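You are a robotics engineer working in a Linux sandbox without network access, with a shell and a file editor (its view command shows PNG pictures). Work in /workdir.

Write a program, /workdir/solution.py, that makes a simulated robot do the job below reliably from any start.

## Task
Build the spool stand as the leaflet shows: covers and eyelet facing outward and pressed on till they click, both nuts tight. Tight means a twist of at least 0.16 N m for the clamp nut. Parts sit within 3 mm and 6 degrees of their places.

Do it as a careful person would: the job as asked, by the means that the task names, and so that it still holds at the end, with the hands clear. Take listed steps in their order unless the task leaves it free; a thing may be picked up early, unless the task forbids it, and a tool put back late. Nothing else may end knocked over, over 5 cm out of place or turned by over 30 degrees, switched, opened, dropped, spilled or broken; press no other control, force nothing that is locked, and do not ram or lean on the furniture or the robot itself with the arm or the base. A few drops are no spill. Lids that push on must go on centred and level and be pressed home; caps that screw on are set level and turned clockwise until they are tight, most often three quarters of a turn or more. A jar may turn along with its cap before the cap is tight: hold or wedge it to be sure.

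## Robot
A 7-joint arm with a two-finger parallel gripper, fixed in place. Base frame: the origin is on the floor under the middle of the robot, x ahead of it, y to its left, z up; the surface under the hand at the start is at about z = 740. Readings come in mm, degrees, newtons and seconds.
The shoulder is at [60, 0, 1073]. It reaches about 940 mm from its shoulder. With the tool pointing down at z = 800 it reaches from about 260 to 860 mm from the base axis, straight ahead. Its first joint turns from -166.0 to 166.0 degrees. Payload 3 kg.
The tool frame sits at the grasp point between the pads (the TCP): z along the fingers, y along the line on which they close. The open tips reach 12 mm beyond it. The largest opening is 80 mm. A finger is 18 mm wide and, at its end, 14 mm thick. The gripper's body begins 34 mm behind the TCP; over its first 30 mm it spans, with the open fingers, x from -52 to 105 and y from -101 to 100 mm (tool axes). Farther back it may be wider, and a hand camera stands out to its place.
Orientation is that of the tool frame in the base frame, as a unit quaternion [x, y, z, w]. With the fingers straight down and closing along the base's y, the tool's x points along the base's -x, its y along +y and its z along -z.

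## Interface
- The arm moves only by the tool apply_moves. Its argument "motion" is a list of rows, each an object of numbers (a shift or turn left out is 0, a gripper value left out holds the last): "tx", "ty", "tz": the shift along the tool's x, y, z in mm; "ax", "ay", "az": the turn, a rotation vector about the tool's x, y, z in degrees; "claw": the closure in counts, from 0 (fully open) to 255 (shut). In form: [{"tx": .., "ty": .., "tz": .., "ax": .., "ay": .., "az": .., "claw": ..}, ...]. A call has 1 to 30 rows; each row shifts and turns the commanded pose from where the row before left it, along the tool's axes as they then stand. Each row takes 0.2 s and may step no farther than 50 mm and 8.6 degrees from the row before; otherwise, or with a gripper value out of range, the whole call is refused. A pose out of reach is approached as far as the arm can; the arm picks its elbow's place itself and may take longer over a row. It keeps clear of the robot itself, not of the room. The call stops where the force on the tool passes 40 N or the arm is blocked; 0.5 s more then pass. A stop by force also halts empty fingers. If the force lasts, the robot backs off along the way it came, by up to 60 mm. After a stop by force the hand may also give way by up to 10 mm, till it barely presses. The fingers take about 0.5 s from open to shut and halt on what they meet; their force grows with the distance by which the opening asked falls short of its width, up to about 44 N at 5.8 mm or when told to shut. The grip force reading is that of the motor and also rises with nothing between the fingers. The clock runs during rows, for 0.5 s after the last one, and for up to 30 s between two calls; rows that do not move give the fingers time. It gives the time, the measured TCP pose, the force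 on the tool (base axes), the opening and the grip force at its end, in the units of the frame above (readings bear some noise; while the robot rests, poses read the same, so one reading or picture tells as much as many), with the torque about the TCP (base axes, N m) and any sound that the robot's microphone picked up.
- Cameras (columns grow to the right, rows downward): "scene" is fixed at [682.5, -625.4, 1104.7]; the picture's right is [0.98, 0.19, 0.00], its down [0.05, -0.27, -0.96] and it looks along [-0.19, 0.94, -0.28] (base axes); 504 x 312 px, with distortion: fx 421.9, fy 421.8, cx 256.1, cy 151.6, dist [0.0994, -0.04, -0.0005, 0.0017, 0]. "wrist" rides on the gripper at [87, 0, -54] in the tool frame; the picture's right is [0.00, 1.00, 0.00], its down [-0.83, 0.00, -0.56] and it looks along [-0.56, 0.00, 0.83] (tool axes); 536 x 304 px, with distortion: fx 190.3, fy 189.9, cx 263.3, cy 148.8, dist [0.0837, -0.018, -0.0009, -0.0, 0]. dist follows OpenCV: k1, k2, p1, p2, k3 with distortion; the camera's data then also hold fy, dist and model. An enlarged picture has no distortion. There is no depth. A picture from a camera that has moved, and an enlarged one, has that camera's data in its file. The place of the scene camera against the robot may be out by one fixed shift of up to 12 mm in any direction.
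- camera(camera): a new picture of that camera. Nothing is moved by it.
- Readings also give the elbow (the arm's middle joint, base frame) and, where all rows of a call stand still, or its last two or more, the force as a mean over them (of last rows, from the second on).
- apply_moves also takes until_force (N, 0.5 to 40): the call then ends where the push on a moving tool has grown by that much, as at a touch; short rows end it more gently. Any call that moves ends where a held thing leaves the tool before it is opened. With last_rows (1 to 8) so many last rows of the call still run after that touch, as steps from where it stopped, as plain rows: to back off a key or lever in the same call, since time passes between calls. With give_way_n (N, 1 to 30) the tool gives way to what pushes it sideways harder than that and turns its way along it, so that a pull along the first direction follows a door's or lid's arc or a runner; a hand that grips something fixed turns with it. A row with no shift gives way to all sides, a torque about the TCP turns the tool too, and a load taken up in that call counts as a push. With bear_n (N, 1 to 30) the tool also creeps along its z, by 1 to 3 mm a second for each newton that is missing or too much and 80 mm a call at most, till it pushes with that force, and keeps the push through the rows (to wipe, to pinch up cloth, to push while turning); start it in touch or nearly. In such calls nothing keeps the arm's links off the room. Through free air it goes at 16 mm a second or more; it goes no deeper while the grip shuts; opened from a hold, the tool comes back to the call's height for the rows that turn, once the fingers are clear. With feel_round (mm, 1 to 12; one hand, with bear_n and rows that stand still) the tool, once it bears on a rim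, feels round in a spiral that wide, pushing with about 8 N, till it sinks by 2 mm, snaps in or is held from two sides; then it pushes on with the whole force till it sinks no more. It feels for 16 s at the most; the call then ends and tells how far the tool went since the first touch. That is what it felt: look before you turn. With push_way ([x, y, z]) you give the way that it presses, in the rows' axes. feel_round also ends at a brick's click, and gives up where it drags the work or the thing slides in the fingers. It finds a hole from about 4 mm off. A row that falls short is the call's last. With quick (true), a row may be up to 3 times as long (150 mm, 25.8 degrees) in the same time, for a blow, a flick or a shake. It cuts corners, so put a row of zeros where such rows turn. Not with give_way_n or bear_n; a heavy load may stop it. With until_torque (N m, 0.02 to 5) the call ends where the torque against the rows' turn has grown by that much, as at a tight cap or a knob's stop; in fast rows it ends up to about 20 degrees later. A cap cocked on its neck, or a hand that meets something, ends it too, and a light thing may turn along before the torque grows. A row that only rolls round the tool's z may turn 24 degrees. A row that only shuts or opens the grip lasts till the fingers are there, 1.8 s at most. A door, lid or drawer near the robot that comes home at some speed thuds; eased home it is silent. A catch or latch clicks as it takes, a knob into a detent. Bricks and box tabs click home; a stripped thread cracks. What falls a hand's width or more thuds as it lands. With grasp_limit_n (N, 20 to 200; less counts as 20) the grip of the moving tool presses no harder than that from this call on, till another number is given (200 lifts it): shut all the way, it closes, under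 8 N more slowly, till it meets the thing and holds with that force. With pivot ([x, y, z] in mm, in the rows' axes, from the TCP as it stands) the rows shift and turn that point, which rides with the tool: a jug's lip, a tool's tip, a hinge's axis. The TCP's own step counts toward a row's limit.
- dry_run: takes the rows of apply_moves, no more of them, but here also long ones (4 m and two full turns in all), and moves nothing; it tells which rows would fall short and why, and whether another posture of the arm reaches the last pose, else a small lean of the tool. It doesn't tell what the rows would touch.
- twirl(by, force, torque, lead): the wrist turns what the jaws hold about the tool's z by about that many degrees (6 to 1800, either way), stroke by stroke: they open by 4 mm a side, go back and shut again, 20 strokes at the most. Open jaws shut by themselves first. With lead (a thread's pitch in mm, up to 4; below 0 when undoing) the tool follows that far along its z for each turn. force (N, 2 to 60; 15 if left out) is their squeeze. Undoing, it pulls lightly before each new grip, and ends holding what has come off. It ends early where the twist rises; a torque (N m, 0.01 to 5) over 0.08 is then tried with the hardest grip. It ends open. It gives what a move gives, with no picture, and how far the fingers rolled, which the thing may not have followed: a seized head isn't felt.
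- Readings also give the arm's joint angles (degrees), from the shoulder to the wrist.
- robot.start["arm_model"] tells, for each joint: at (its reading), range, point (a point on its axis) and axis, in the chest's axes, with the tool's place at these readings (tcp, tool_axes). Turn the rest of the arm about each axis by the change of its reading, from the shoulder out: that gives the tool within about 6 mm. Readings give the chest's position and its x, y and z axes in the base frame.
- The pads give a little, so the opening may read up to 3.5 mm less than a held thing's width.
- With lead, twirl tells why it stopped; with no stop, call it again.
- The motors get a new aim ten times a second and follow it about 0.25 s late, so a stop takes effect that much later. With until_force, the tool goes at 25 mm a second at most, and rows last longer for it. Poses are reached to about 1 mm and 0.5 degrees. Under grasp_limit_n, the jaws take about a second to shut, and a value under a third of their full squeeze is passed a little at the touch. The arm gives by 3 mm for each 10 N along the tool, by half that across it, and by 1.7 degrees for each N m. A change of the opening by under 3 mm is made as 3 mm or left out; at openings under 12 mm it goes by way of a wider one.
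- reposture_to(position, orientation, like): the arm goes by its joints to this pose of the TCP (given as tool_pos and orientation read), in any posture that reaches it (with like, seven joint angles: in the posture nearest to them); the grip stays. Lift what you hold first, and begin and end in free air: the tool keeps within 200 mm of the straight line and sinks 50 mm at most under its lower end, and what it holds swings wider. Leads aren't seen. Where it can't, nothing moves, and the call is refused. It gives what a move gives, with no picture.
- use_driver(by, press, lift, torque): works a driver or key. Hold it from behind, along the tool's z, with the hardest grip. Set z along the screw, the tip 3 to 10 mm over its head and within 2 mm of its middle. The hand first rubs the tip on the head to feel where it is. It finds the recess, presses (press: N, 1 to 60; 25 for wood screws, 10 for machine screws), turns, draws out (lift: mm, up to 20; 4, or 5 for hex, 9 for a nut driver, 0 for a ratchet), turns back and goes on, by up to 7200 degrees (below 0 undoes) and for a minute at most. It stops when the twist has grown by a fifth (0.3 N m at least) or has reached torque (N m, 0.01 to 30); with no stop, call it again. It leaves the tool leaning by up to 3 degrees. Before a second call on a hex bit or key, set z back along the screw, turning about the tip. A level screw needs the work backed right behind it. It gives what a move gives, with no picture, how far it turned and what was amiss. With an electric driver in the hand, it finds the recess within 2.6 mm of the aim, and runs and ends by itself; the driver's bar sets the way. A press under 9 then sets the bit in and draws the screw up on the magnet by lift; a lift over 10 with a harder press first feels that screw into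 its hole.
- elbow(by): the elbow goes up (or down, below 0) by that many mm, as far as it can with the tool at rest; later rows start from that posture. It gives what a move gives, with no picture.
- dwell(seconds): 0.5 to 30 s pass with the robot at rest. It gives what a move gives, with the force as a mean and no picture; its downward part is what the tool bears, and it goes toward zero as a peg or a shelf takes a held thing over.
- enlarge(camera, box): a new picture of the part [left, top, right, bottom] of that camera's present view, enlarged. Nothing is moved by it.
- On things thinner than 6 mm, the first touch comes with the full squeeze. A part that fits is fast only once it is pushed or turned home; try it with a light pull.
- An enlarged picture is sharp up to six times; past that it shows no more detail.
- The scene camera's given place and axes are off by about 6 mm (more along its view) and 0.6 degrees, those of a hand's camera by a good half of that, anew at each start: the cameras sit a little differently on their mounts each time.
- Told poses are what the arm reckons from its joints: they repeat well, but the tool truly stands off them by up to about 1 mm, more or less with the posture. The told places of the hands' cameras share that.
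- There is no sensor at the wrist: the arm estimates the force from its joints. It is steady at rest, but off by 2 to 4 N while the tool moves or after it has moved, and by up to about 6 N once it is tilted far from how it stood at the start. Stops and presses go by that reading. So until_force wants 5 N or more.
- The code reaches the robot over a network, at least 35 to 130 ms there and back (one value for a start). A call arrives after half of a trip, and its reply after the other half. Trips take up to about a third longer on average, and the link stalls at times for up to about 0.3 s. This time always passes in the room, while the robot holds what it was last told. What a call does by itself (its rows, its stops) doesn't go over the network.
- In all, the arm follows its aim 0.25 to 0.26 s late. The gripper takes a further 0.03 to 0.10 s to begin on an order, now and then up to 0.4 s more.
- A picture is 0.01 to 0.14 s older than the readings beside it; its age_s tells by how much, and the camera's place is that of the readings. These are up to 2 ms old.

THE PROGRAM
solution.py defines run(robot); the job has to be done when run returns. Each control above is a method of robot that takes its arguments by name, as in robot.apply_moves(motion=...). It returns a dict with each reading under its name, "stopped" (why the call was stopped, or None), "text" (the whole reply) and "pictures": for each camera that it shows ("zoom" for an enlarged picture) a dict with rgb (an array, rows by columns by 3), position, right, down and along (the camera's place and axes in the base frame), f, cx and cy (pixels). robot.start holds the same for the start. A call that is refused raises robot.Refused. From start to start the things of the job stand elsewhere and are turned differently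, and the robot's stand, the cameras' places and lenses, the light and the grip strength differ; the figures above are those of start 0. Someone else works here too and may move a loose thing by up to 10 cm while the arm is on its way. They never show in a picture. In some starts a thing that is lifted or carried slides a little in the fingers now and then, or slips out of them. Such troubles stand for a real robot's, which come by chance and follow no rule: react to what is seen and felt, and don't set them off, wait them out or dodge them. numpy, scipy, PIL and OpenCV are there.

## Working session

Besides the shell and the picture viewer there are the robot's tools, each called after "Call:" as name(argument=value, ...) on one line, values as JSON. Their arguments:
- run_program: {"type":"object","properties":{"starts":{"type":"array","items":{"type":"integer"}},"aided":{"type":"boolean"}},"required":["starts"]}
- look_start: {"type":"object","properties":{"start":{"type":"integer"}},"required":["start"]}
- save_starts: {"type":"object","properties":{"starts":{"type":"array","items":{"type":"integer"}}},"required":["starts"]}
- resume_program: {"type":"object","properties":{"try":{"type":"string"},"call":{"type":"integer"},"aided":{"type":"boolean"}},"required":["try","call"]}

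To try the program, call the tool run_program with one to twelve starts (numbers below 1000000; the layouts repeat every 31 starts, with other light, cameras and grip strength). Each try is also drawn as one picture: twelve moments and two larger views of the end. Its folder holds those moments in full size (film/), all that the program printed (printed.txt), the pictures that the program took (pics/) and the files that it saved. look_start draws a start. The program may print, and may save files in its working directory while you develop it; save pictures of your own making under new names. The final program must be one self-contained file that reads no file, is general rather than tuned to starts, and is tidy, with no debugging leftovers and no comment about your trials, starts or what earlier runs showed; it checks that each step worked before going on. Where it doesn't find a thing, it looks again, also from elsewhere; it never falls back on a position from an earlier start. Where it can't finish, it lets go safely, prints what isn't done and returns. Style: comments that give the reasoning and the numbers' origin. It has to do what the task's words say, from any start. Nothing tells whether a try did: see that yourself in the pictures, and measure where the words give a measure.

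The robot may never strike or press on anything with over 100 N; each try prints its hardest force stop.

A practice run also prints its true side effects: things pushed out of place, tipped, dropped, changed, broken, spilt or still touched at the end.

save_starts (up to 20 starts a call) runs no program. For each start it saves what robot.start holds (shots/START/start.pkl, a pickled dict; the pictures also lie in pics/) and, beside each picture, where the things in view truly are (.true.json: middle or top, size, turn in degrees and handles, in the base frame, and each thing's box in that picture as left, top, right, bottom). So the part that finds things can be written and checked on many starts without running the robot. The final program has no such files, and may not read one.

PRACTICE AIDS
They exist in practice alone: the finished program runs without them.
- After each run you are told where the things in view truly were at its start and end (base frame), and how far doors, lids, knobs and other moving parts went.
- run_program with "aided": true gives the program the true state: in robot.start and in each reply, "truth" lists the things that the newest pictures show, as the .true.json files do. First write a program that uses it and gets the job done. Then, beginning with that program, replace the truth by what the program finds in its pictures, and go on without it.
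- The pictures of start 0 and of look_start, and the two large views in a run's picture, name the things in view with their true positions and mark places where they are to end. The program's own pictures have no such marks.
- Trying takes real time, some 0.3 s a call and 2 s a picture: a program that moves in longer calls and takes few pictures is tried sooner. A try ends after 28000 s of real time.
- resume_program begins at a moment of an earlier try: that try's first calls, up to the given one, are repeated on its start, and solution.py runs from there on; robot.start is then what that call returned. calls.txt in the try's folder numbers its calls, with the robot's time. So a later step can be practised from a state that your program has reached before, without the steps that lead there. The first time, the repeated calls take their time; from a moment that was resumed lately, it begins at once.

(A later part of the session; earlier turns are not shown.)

```bash
cd /workdir/dev; cat a_geom.py b_shapes.py
```

```text
import functools
import itertools

import cv2
import numpy as np
from scipy import ndimage
from scipy.spatial import ConvexHull
from scipy.spatial.transform import Rotation

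X, Y, Z = np.eye(3)


# ---------------------------------------------------------------- geometry
# A pose is a 4 x 4 matrix; lengths are in mm and angles in degrees.

def unit(v):
    v = np.asarray(v, float)
    return v / np.linalg.norm(v, axis=-1, keepdims=True)


def turn(axis, degrees):
    return Rotation.from_rotvec(np.asarray(axis, float) * degrees, degrees=True).as_matrix()


def pose(R=None, p=(0, 0, 0)):
    T = np.eye(4)
    if R is not None:
        T[:3, :3] = R
    T[:3, 3] = p
    return T


def axes(x=None, y=None, z=None):
    """The rotation that has the two given axes."""
    x = np.cross(y, z) if x is None else x
    y = np.cross(z, x) if y is None else y
    return np.column_stack([unit(x), unit(y), unit(np.cross(x, y))])


def inverse(T):
    return pose(T[:3, :3].T, -T[:3, :3].T @ T[:3, 3])


def apply(T, points):
    return np.asarray(points, float) @ T[:3, :3].T + T[:3, 3]


def shifted(T, by):
    return pose(T[:3, :3], T[:3, 3] + by)


def turned(T, R, about):
    return pose(R @ T[:3, :3], about + R @ (T[:3, 3] - about))


def rotation_vector(R):
    return Rotation.from_matrix(R).as_rotvec(degrees=True)


def angle_between(a, b):
    return np.degrees(np.arccos(np.clip(unit(a) @ unit(b), -1, 1)))


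def heading(v):
    return np.degrees(np.arctan2(v[1], v[0]))


def level(v):
    return unit([v[0], v[1], 0])


def wrap(degrees):
    return (degrees + 180) % 360 - 180


def box(x, y, z):
    return np.array(list(itertools.product(x, y, z)), float)


def prism(outline, z):
    return np.array([(x, y, h) for x, y in outline for h in z], float)


def circle(centre, radius, count):
    a = (np.arange(count) + 0.5) * 2 * np.pi / count
    return np.asarray(centre, float) + radius * np.column_stack([np.cos(a), np.sin(a), 0 * a])


class Shape:
    """A rigid thing made of convex blocks and of rods along its own z.

    blocks: corner lists. rods: (x, y, radius, z0, z1). rings: (x, y, radius, z), further
    circles that show on a face, such as the mouths of holes. The shape knows its true edges
    (for fitting it to pictures) and its solid (for hidden lines and for clearances).
    """

    def __init__(self, blocks=(), rods=(), rings=(), step=2.0, skip=None):
        self.rods = list(rods)
        self.corners = list(blocks) + [
            np.vstack([circle((x, y, z), r, 16) for z in (z0, z1)]) for x, y, r, z0, z1 in rods]
        hulls = [ConvexHull(c) for c in self.corners]
        faces = [np.unique(h.equations.round(6), axis=0) for h in hulls]
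        self.planes = np.vstack(faces)
        self.first = np.cumsum([0] + [len(f) for f in faces[:-1]])
        points, along = [], []
        for hull in hulls[:len(blocks)]:
            for a, b in self._creases(hull):
                n = max(1, round(np.linalg.norm(b - a) / step))
                points += [a + (b - a) * (k + 0.5) / n for k in range(n)]
                along += [unit(b - a)] * n
        rims = [(x, y, r, z) for x, y, r, z0, z1 in rods for z in (z0, z1)]
        points, along = self._with_circles(points, along, rims, step)
        keep = self._on_edge(points, along)
        self.points, self.along = self._with_circles(points[keep], along[keep], rings, step)
        if skip:
            keep = ~skip(self.points)
            self.points, self.along = self.points[keep], self.along[keep]
        self.step = step
        self.hull = np.vstack(self.corners)
        self.middle = (self.hull.min(0) + self.hull.max(0)) / 2
        self.radius = np.linalg.norm(self.hull - self.middle, axis=1).max()

    @staticmethod
    def _creases(hull):
        for i, (tri, others) in enumerate(zip(hull.simplices, hull.neighbors)):
            for k, j in enumerate(others):
                if j > i and hull.equations[i, :3] @ hull.equations[j, :3] < 0.9:
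                    yield hull.points[np.delete(tri, k)]

    @staticmethod
    def _with_circles(points, along, circles, step):
        points, along = list(points), list(along)
        for x, y, r, z in circles:
            ring = circle((0, 0, 0), 1, max(16, round(2 * np.pi * r / step)))
            points += list(ring * r + (x, y, z))
            along += list(np.cross(Z, ring))
        return np.array(points), np.array(along)

    def _on_edge(self, points, along):
        """Drops the seams where two blocks join flush, and edges that are buried."""
        u = unit(np.cross(along, (0.31, 0.57, 0.76)))
        v = np.cross(along, u)
        ring = circle((0, 0, 0), 0.45, 24)
        inside = sum((self.distance(points + a * u + b * v) < 0).astype(int) for a, b, _ in ring)
        return (abs(inside - 12) > 1) & (inside < 21)

    def distance(self, points):
        """Distance to the solid (a little short off corners); below 0 inside it."""
        d = points @ self.planes[:, :3].T + self.planes[:, 3]
        return np.maximum.reduceat(d, self.first, axis=1).min(1)

    def hides(self, eye, points, grow=-0.12):
        """Which of the points the solid hides from the eye (all in the shape's own frame)."""
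        start = points @ self.planes[:, :3].T + self.planes[:, 3] - grow
        rate = (eye - points) @ self.planes[:, :3].T
        rate[abs(rate) < 1e-9] = 1e-9
        t = -start / rate
        enter = np.maximum.reduceat(np.where(rate < 0, t, 0), self.first, axis=1)
        leave = np.minimum.reduceat(np.where(rate > 0, t, 1), self.first, axis=1)
        return (np.maximum(enter, 0) < np.minimum(leave, 1)).any(1)

    def edges(self, eye):
        """Points on the edges and outlines that the eye sees, with their directions."""
        points, along = [self.points], [self.along]
        for x, y, r, z0, z1 in self.rods:
            to_eye = eye[:2] - (x, y)
            far = np.linalg.norm(to_eye)
            n = round((z1 - z0) / self.step)
            if far > 2 * r and n > 1:
                z = z0 + (z1 - z0) * (np.arange(n) + 0.5) / n
                for side in (-1, 1):
                    a = np.arctan2(to_eye[1], to_eye[0]) + side * np.arccos(r / far)
                    points.append(np.outer(z, Z) + (x + r * np.cos(a), y + r * np.sin(a), 0))
                    along.append(np.tile(Z, (n, 1)))
        points, along = np.vstack(points), np.vstack(along)
        seen = ~self.hides(eye, points)
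        return points[seen], along[seen]
from a_geom import *  # build:drop


# ---------------------------------------------------------------- the things
# All sizes were measured by fitting these models to enlarged pictures (to about 0.2 mm).
# A part's own frame is that of the part lying face up: x along it, z out of its face, and y
# the way that points up once it is built in.

def mirrored(blocks):
    return list(blocks) + [b * (-1, 1, 1) for b in blocks]


def side_plate(y, thick):
    """The outline that rails and covers share: two lobes, and a notch for the bar between."""
    z = (0, thick)
    slope = [(8.6, y + 13.2), (30.2, y + 13.2), (30.2, y + 33.4), (8.6, y + 20.4)]
    return mirrored([box((30.2, 57), (y, y + 35.3), z), prism(slope, z)]) + [
        box((-30.2, 30.2), (y, y + 13.2), z)]


def socket(x, y, a, b):
    """A pocket of 2a by 2b on the base: walls of 4 mm, with a 1.2 mm chamfer at the mouth."""
    wall = [(0, 8), (4, 8), (4, 20), (1.2, 20), (0, 18.8)]
    return [np.array([(x + (i * (a + d)), y + j * (b + d), z) for d, z in wall for i, j in side])
            for side in (((1, 1), (1, -1)), ((-1, 1), (-1, -1)),
                         ((1, 1), (-1, 1)), ((1, -1), (-1, -1)))]


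def rounded(a, b, r):
    return [(i * (a - r + r * np.cos(t)), j * (b - r + r * np.sin(t)))
            for i in (-1, 1) for j in (-1, 1) for t in np.linspace(0, np.pi / 2, 6)]


TABLE = 740    # the task's figure
PIN_X, PIN_Y, PIN_TIP = 42, 33.9, 18    # the rail's pins
SLOT_X, POST_X, SOCKET_Y = 28.35, 68, -82.1
PLATE, SHOULDER, STUD_TOP = 8, 34.3, 54.4    # heights on the base
BOARD_THICK, FIXTURE = 8, 9    # a board, and the tallest rest on it

BASE = Shape(
    [prism(rounded(85, 100, 12), (0, PLATE))] + socket(SLOT_X, 0, 7.3, 30.4)
    + socket(-SLOT_X, 0, 7.3, 30.4) + socket(0, SOCKET_Y, 8.4, 5.4),
    [(s * POST_X, 0, *rod) for s in (-1, 1)
     for rod in ((6.05, PLATE, SHOULDER), (2.9, SHOULDER, STUD_TOP - 0.4))], step=3)
SOCKET = Shape(socket(0, SOCKET_Y, 8.4, 5.4))
RAIL = Shape(
    side_plate(12.4, 4.8) + [box((-30, 30), (0.2, 12.1), (0, 13.9)),
                             box((-28, 28), (12.1, 23.9), (0, 13.3))],
    [(s * PIN_X, PIN_Y, 3.85, 4.8, PIN_TIP - 1) for s in (-1, 1)],
    [(s * PIN_X, PIN_Y, 2.9, PIN_TIP) for s in (-1, 1)])
COVER = Shape(side_plate(0, 5), [(s * PIN_X, 21.5, 7.95, 5, 7.5) for s in (-1, 1)],
              [(s * PIN_X, 21.5, 4.6, 0) for s in (-1, 1)])
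COVER_HOLES = Shape(side_plate(0, 5), rings=[(s * PIN_X, 21.5, 4.6, 0) for s in (-1, 1)], step=1,
                    skip=lambda p: np.hypot(abs(p[:, 0]) - PIN_X, p[:, 1] - 21.5) > 5)
BAR = Shape([box((-79, 79), (-7.9, 7.9), (0, 8))],
            rings=[(s * POST_X, 0, 3.6, z) for s in (-1, 1) for z in (0, 8)])
GUIDE = Shape([box((-8, 8), (0.3, 12), (0.1, 10)), box((-10.9, 10.9), (12, 36), (0.1, 10))],
              [(0, 45, 11.9, 0.1, 9.85)], [(0, 45, 6.2, 10), (0, 45, 2, 0)], step=1.3)
EYELET = Shape(rods=[(0, 0, 4.9, 0.3, 7.1), (0, 0, 7.93, 7.1, 15.8)],
               rings=[(0, 0, 3.46, 16)], step=1)
NUT = Shape(rods=[(0, 0, 7, 0, 3), (0, 0, 11.75, 3, 13)],
            rings=[(0, 0, 3.3, z) for z in (0, 13)], step=1)
BEARING = Shape(rods=[(0, 0, 11, 0.25, 6.75)],
                rings=[(0, 0, r, z) for r in (9.26, 5.72) for z in (0, 7)], step=1)
BOARD = Shape([box((-130, 130), (-150, 150), (0, BOARD_THICK))], step=8)
LEAFLET = Shape([np.array([(x, y + d, z) for x in (-210, 210) for y, z in ((0, 0), (135, 265))
                           for d in (0, 2)])], step=8)

# The hand in the tool frame: the figures of the data sheet, filled in from pictures of it.
TIP, PAD, FINGER = 12.4, 8.75, 14.7    # beyond the TCP; half the pad's width; the tip's thickness
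PAD_OUTLINE = (PAD - 2.5, TIP), (PAD, TIP - 2.5), (PAD, -5.5)


def finger_blocks(opening):
    w = opening / 2
    tip = [(s * x, w + y, z) for x, z in PAD_OUTLINE for s in (-1, 1) for y in (0, FINGER)]
    shank = [(s * x, w + y, z) for s in (-1, 1) for x, y, z in (
        (PAD, 8, -5.5), (PAD, FINGER, -5.5), (10, 26, -22.5), (10.5, 26, -34), (10.5, 11, -34))]
    return [np.array(b) * (1, s, 1) for b in (tip, shank) for s in (-1, 1)]


@functools.lru_cache(None)
def fingers(opening):
    return Shape(finger_blocks(opening), step=4)


# Body, the box at its back, the camera, and the flange and wrist above them.
HAND = Shape([
    np.vstack([box((-x, x), (-y, y), (z,)) for x, y, z in (
        (18, 96, -34), (22, 102, -42), (31, 102, -110))]),
    box((-52, -28), (-16, 16), (-82, -44.5)),
    np.array([(x, y, z) for y in (-15, 15)
              for x, z in ((76, -63), (96, -50), (110, -71), (91, -84), (28, -95))]),
    box((-55, 55), (-100, 100), (-170, -110)), box((-55, 55), (-55, 55), (-280, -170))], step=11)
HAND_POINTS = box(range(-32, 97, 16), range(-96, 97, 16), range(-99, -34, 16))
HAND_POINTS = np.vstack([HAND.points, *HAND.corners, HAND_POINTS[HAND.distance(HAND_POINTS) < 0]])
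```

```bash
cd /workdir/dev; cat c_view.py d_arm.py
```

```text
from a_geom import *  # build:drop


# ---------------------------------------------------------------- pictures

class View:
    """A picture without distortion. mount: the camera's true pose in its told frame."""

    def __init__(self, picture, mount=np.eye(4)):
        self.rgb = picture["rgb"]
        self.f = picture["f"]
        self.centre = np.array([picture["cx"], picture["cy"]])
        R = np.column_stack([picture["right"], picture["down"], picture["along"]])
        self.told = pose(Rotation.from_matrix(R).as_matrix(), picture["position"])
        self.pose = self.told @ mount
        self.size = np.array(self.rgb.shape[1::-1])
        # The logarithm lifts the edges of black parts to the level of those of bright ones.
        # A shadow then changes all colours alike, so changes of tint are made to count more.
        tone = cv2.GaussianBlur(np.log(self.rgb.astype(np.float32) + 25) * 90, (0, 0), 0.8)
        grey = tone.mean(2, keepdims=True)
        self.tone = grey + 2.5 * (tone - grey)
        self.screens = []
        self.open = np.ones(self.rgb.shape[:2], np.uint8)

    def add_screen(self, shape, T, grow):
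        """Notes a thing that stands in front of whatever is looked for."""
        self.screens.append((shape, T, grow))
        for corners in shape.corners:
            outline = cv2.convexHull(self.project(apply(T, corners)).round().astype(np.int32))
            cv2.fillConvexPoly(self.open, outline, 0)
            width = 2 * grow * self.scale(apply(T, corners).mean(0))
            cv2.polylines(self.open, [outline], True, 0, int(np.clip(width, 1, 60)))

    def scale(self, point):
        return self.f / max(apply(inverse(self.pose), point)[2], 1)

    @property
    def eye(self):
        return self.pose[:3, 3]

    def project(self, points):
        local = apply(inverse(self.pose), points)
        return self.centre + self.f * local[..., :2] / np.maximum(local[..., 2:], 1)

    def inside(self, pixels, border=0):
        return ((pixels >= border) & (pixels <= self.size - 1 - border)).all(-1)

    def on_plane(self, pixels, z):
        rays = np.insert((np.asarray(pixels, float) - self.centre) / self.f, 2, 1, axis=-1)
        rays = rays @ self.pose[:3, :3].T
        return self.eye + rays * (z - self.eye[2]) / rays[..., 2:]

    def sample(self, image, pixels):
        pixels = pixels.astype(np.float32)
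        return cv2.remap(image, pixels[..., 0], pixels[..., 1], cv2.INTER_LINEAR,
                         borderMode=cv2.BORDER_REPLICATE)

    def visible_edges(self, shape, T, screens=()):
        """The shape's edge points that should show, and the edges' normals in the picture."""
        local, along = shape.edges(apply(inverse(T), self.eye))
        points = apply(T, local)
        pixels = self.project(points)
        run = self.project(apply(T, local + 0.1 * along)) - pixels
        scale = self.f / np.linalg.norm(points - self.eye, axis=1)
        keep = self.inside(pixels, 3) & (np.linalg.norm(run, axis=1) > 0.03 * scale)
        for other, place, grow in list(screens) + self.screens:
            if keep.any():
                back = inverse(place)
                keep[keep] = ~other.hides(apply(back, self.eye), apply(back, points[keep]), grow)
        return local[keep], pixels[keep], unit(run[keep]) @ np.array([[0, 1], [-1, 0]])

    def find_edges(self, pixels, normals, reach):
        """For each point, the offset along its normal to the likeliest edge, and its contrast."""
        n = int(np.ceil(reach)) + 2
        steps = np.arange(-n, n + 1)
        line = pixels[:, None] + steps[:, None] * normals[:, None]
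        aside = 1.5 * normals[:, None, ::-1] * (1, -1)
        profile = sum(self.sample(self.tone, line + k * aside) for k in (-1, 0, 1)) / 3
        slope = np.linalg.norm(profile[:, 2:] - profile[:, :-2], axis=2) / 2
        before, here, after = slope[:, :-2], slope[:, 1:-1], slope[:, 2:]
        peak = (here >= before) & (here > after)
        offset = steps[2:-2] + 0.5 * (before - after) / np.minimum(before - 2 * here + after, -1e-6)
        merit = peak * here / (here + 12) * np.exp(-(np.where(peak, offset, 0) / reach) ** 2)
        best = np.arange(len(pixels)), merit.argmax(1)
        return np.where(peak, offset, 0)[best], (here * peak)[best]

    def edge_field(self, blur):
        """Per pixel: twice the edges' direction as a vector of up to 1, and 1 where it is seen."""
        gx, gy = (cv2.Sobel(self.tone, cv2.CV_32F, k, 1 - k) / 8 for k in (1, 0))
        xx, yy, xy = (gx * gx).sum(2), (gy * gy).sum(2), (gx * gy).sum(2)
        field = np.dstack([yy - xx, -2 * xy]) / (xx + yy + 40)[..., None] * self.open[..., None]
        return np.dstack([cv2.GaussianBlur(field, (0, 0), blur), self.open]).astype(np.float32)

    def gradient(self, points, normals):
        """How far each point's image moves along its normal as the point moves (px per mm)."""
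        local = apply(inverse(self.pose), points)
        depth = local[:, 2:]
        back = -(normals * local[:, :2]).sum(1, keepdims=True) / depth
        return (self.f / depth * np.hstack([normals, back])) @ self.pose[:3, :3].T


def scan(shape, rests, shifts, views, step, toll=0):
    """Tries each of the poses rests at each of the shifts, which lie step apart and cost toll.

    Returns the best place for each pose, those first whose edges the views bear out best.
    """
    fields = [v.edge_field(max(1, 0.5 * step * v.scale(rests[0][:3, 3]))) for v in views]
    found = []
    for T in rests:
        total, seen, count = np.zeros(len(shifts)), np.zeros(len(shifts)), 0
        for view, field in zip(views, fields):
            local, along = shape.edges(apply(inverse(T), view.eye - shifts.mean(0)))
            some = np.linspace(0, len(local) - 1, min(len(local), 90)).astype(int)
            points = apply(T, local[some]) + shifts[:, None]
            pixels = view.project(points)
            run = unit(view.project(points + along[some] @ T[:3, :3].T) - pixels + 1e-9)
            twice = np.dstack([run[..., 0] ** 2 - run[..., 1] ** 2, 2 * run[..., 0] * run[..., 1]])
            here = view.sample(field, pixels) * view.inside(pixels)[..., None]
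            total += (here[..., :2] * twice).sum((1, 2))
            seen += here[..., 2].sum(1)
            count += len(some)
        score = total / (seen + 0.2 * count) - toll
        found.append((score.max(), shifted(T, shifts[score.argmax()])))
    return [T for _, T in sorted(found, key=lambda f: -f[0])]


def grid(reach, step, R=np.eye(3)):
    """Level shifts, out to reach along the x and y of R."""
    x, y = (np.arange(-(r // step), r // step + 1) * step for r in np.broadcast_to(reach, 2))
    return box(x, y, (0,)) @ R.T


def fit(shape, start, views, sigma, reaches=(3, 2, 1.2, 0.7, 0.5), screens=(), frame=np.eye(3)):
    """Moves the shape from start until its edges lie on those in the views.

    sigma: how far start may be off (mm along, then degrees about, the axes of frame).
    reaches: how far edges are sought in each round (mm).
    Returns the pose and the share of the edges that were found where the pose puts them.
    """
    both = np.kron(np.eye(2), frame)
    prior = both @ np.diag((np.asarray(sigma, float) * np.repeat([1, np.pi / 180], 3)) ** -2) @ both.T
    T, moved = start, np.zeros(6)
    for reach in reaches:
        centre = apply(T, shape.middle)
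        normal, pull = prior.copy(), -prior @ moved
        for view in views:
            points, slope, miss, weight, _ = measure(view, shape, T, reach, screens)
            # In any picture all edges may seem 0.12 mm too far out or in, which isn't depth.
            swell = (slope * (points - centre)).sum(1, keepdims=True) / shape.radius
            rows = np.hstack([slope, np.cross(points - centre, slope), miss[:, None], swell])
            sums = rows.T @ (rows * weight[:, None])
            sums -= np.outer(sums[7], sums[7]) / (sums[7, 7] + 0.12 ** -2)
            normal += sums[:6, :6]
            pull += sums[:6, 6]
        step = np.linalg.solve(normal, pull)
        moved += step
        T = shifted(turned(T, Rotation.from_rotvec(step[3:]).as_matrix(), centre), step[:3])
    return T, match(shape, T, views, screens)


def measure(view, shape, T, reach, screens=()):
    """Edge points, how their misses change with position, the misses (mm), weights and hits."""
    local, pixels, normals = view.visible_edges(shape, T, screens)
    points = apply(T, local)
    if len(points) < 6:
        return points[:0], points[:0], np.zeros(0), np.zeros(0), np.zeros(0, bool)
    scale = view.f / np.median(apply(inverse(view.pose), points)[:, 2])
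    width = max(2.0, reach * scale)
    offset, contrast = view.find_edges(pixels, normals, width)
    # Neighbouring points share the model's errors, so each counts as good to 0.4 mm only.
    error = max(0.4, 0.7 / scale)
    weight = (contrast > 2.5) * contrast / (contrast + 8) / (1 + (offset / (0.35 * width)) ** 2)
    hits = (contrast > 2.5) & (abs(offset) < max(0.9, 0.3 * scale))
    return points, view.gradient(points, normals) / scale, offset / scale, weight / error ** 2, hits


def match(shape, T, views, screens=()):
    hits = np.concatenate([measure(v, shape, T, 0.5, screens)[4] for v in views])
    return hits.mean() if len(hits) >= 20 else 0.0
from b_shapes import *  # build:drop


# ---------------------------------------------------------------- the arm

DOWN = np.diag([-1.0, 1, -1])


class Setback(Exception):
    """A move didn't go as planned; the step looks again and begins anew."""


def upright(yaw):
    """The tool pointing down, its camera looking out toward the heading yaw."""
    return turn(Z, yaw) @ DOWN


def lean_and_yaw(R):
    """Splits an orientation into a lean from the vertical (rotation vector) and a yaw."""
    axis = np.cross(-Z, R[:, 2])
    lean = axis * angle_between(-Z, R[:, 2]) / max(np.linalg.norm(axis), 1e-9)
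    return lean, heading(-(turn(lean, -1) @ R)[:, 0])


def signed_angle(a, b, about):
    return np.degrees(np.arctan2((np.cross(a, b) * about).sum(-1), (a * b).sum(-1)))


class Reach:
    """How the arm stands, elbow up, at many tool poses at once; sizes from its told model."""

    def __init__(self, start):
        model = start["arm_model"]
        chest = pose(np.array(start["chest axes"]).T, start["chest position"])
        points, hinges = apply(chest, model["point"]), unit(model["axis"]) @ chest[:3, :3].T
        tool = chest @ pose(np.array(model["tool_axes"]).T, model["tcp"])
        self.shoulder, elbow, wrist = points[1], points[3], points[5]
        self.upper, self.fore = (np.linalg.norm(elbow - p) for p in (self.shoulder, wrist))
        self.crank = np.radians(angle_between(wrist - elbow, hinges[4]))
        self.length = (tool[:3, 3] - wrist) @ tool[:3, 2]
        self.offset = np.linalg.norm(np.cross(tool[:3, 3] - wrist, tool[:3, 2]))
        # The last joint's angle is counted from the middle of its range.
        self.roll_middle, self.roll_limit = np.mean(model["range"][6]), np.ptp(model["range"][6]) / 2
        self.roll_zero = (model["at"][6] - self.roll_middle
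                          - signed_angle(hinges[5], tool[:3, 1], tool[:3, 2]))

    def posture(self, poses):
        """The length that the arm has to spare, and the angles of the wrist's three joints."""
        z, y = poses[:, :3, 2], poses[:, :3, 1]
        hub = poses[:, :3, 3] - self.length * z - self.shoulder
        forearm = unit(hub * (1, 1, 0))
        for _ in range(6):
            hinge = unit(np.cross(forearm, z) + 1e-9)
            wrist = hub - self.offset * np.cross(z, hinge)
            far, out = np.linalg.norm(wrist, axis=1), unit(wrist * (1, 1, 0))
            corner = (far ** 2 + self.fore ** 2 - self.upper ** 2) / (2 * far * self.fore)
            slope = np.arcsin(wrist[:, 2] / far) - np.arccos(np.clip(corner, -1, 1)) - self.crank
            forearm = unit(forearm + 2 * (out * np.cos(slope)[:, None] + np.outer(np.sin(slope), Z)))
        return (self.upper + self.fore - far, signed_angle(np.cross(Z, out), hinge, forearm),
                signed_angle(forearm, z, hinge), wrap(self.roll_zero + signed_angle(hinge, y, z)))

    def strain(self, poses):
        """0 for easy poses, 1 at a limit: arm straight or folded, wrist straight or wound up."""
        spare, twist, bend, roll = self.posture(np.reshape(poses, (-1, 4, 4)))
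        return np.max([1 - (spare - 4) / 60, (spare - 330) / 70, (abs(twist) - 50) / 50,
                       1 - (bend - 14) / 20, 1 - (self.roll_limit - 12 - abs(roll)) / 25,
                       0 * spare], axis=0)


class Arm:
    """Moves the tool and keeps its newest readings."""

    def __init__(self, robot):
        self.robot = robot
        self.reach = Reach(robot.start)
        self.clicks = 0
        self.read(robot.start)

    def read(self, reply):
        self.reply = reply
        self.pose = pose(Rotation.from_quat(reply["orientation"]).as_matrix(), reply["tool_pos"])
        self.force = np.array(reply["ft_force"])
        self.torque = np.array(reply["wrist_torque"])
        self.joints = np.array(reply["joint angles"])
        self.opening = reply["opening"]
        self.clicks += any(word in str(reply.get("heard")) for word in ("snap", "click"))
        NOTE(reply)  # build:dev
        return not reply["stopped"]

    @property
    def place(self):
        return self.pose[:3, 3]

    def send(self, rows, **options):
        for i in range(0, len(rows), 30):
            if not self.read(self.robot.apply_moves(motion=rows[i:i + 30], **options)):
                return False
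        return True

    def follow(self, poses, step=45.0, opening=None, still=0, **options):
        """Goes through the poses in straight legs; False where the move was stopped.

        The rows are steps from the measured pose, so they also make up for its last error.
        """
        rows, here = [], self.pose
        for goal in poses:
            shift = goal[:3, 3] - here[:3, 3]
            spin = rotation_vector(here[:3, :3].T @ goal[:3, :3])
            n = max(1, int(np.ceil(max(np.linalg.norm(shift) / step, np.linalg.norm(spin) / 8.3))))
            for k in range(n):
                local = (here[:3, :3] @ turn(spin, k / n)).T @ shift
                rows.append(dict(zip(("tx", "ty", "tz", "ax", "ay", "az"),
                                     map(float, np.r_[local, spin] / n))))
            here = goal
        if opening is not None:
            rows[0]["claw"] = self.counts(opening)
        return self.send(rows + [{"tz": 0}] * still, **options)

    def nudge(self, by, **options):
        """Shifts the commanded pose, whatever the tool lags behind it."""
        return self.follow([shifted(self.pose, by)], **options)

    def settle(self, goal, within=0.3):
        """Works off the up to 1 mm by which the joints' friction leaves the tool short.

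        Full corrections only swing it from side to side, so each is a part of the error.
        """
        for share in (0.8, 0.6, 0.6, 0.5, 0.5, 0.5):
            shift = goal[:3, 3] - self.place
            spin = rotation_vector(goal[:3, :3] @ self.pose[:3, :3].T)
            if np.linalg.norm(shift) < within and np.linalg.norm(spin) < within:
                break
            self.follow([pose(turn(spin, share) @ self.pose[:3, :3], self.place + share * shift)])

    def roll(self, by, lead=0.0):
        """Turns about the tool's z, following a thread's pitch. Returns the twist against it."""
        n = int(np.ceil(abs(by) / 20))
        rows = [{"az": float(by / n)} for _ in range(n)]
        rows[0]["tz"] = float(lead * by / 360)
        if not self.send(rows + [{"tz": 0}] * 2):
            raise Setback(self.reply["stopped"])
        return -self.torque @ self.pose[:3, 2]

    @staticmethod
    def counts(opening):
        return int(np.clip(round(255 * (1 - opening / 80)), 0, 255))

    def jaws(self, opening, **options):
        self.send([{"claw": self.counts(opening)}], **options)
        return self.opening

    def sweep(self, start, goal, bow=0):
        """Poses from start to goal that turn the wrist the way round that its last joint allows.

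        bow: how far the way curves in toward the robot.
        """
        (lean0, yaw0), (lean1, yaw1) = (lean_and_yaw(T[:3, :3]) for T in (start, goal))
        rolls = self.reach.posture(np.array([start, goal]))[3]
        now = self.joints[6] - self.reach.roll_middle
        rolls[0] = now + wrap(rolls[0] - now)
        a, b = (T[:3, 3] - self.reach.shoulder for T in (start, goal))
        needed = wrap(heading(b) - heading(a)) - (rolls[1] - rolls[0])
        spin = needed + wrap(yaw1 - yaw0 - needed)
        n = int(np.ceil(max((np.linalg.norm(b - a) + 3 * bow) / 40, 0.5,
                            np.hypot(spin, np.linalg.norm(lean1 - lean0)) / 7.9)))
        return [pose(turn(lean0 + (lean1 - lean0) * t, 1) @ upright(yaw0 + spin * t),
                     start[:3, 3] + (b - a) * t - level(a + b) * bow * np.sin(np.pi * t) ** 0.5)
                for t in np.arange(1, n + 1) / (n + 1e-9)]
def NOTE(r): pass  # build:drop
```

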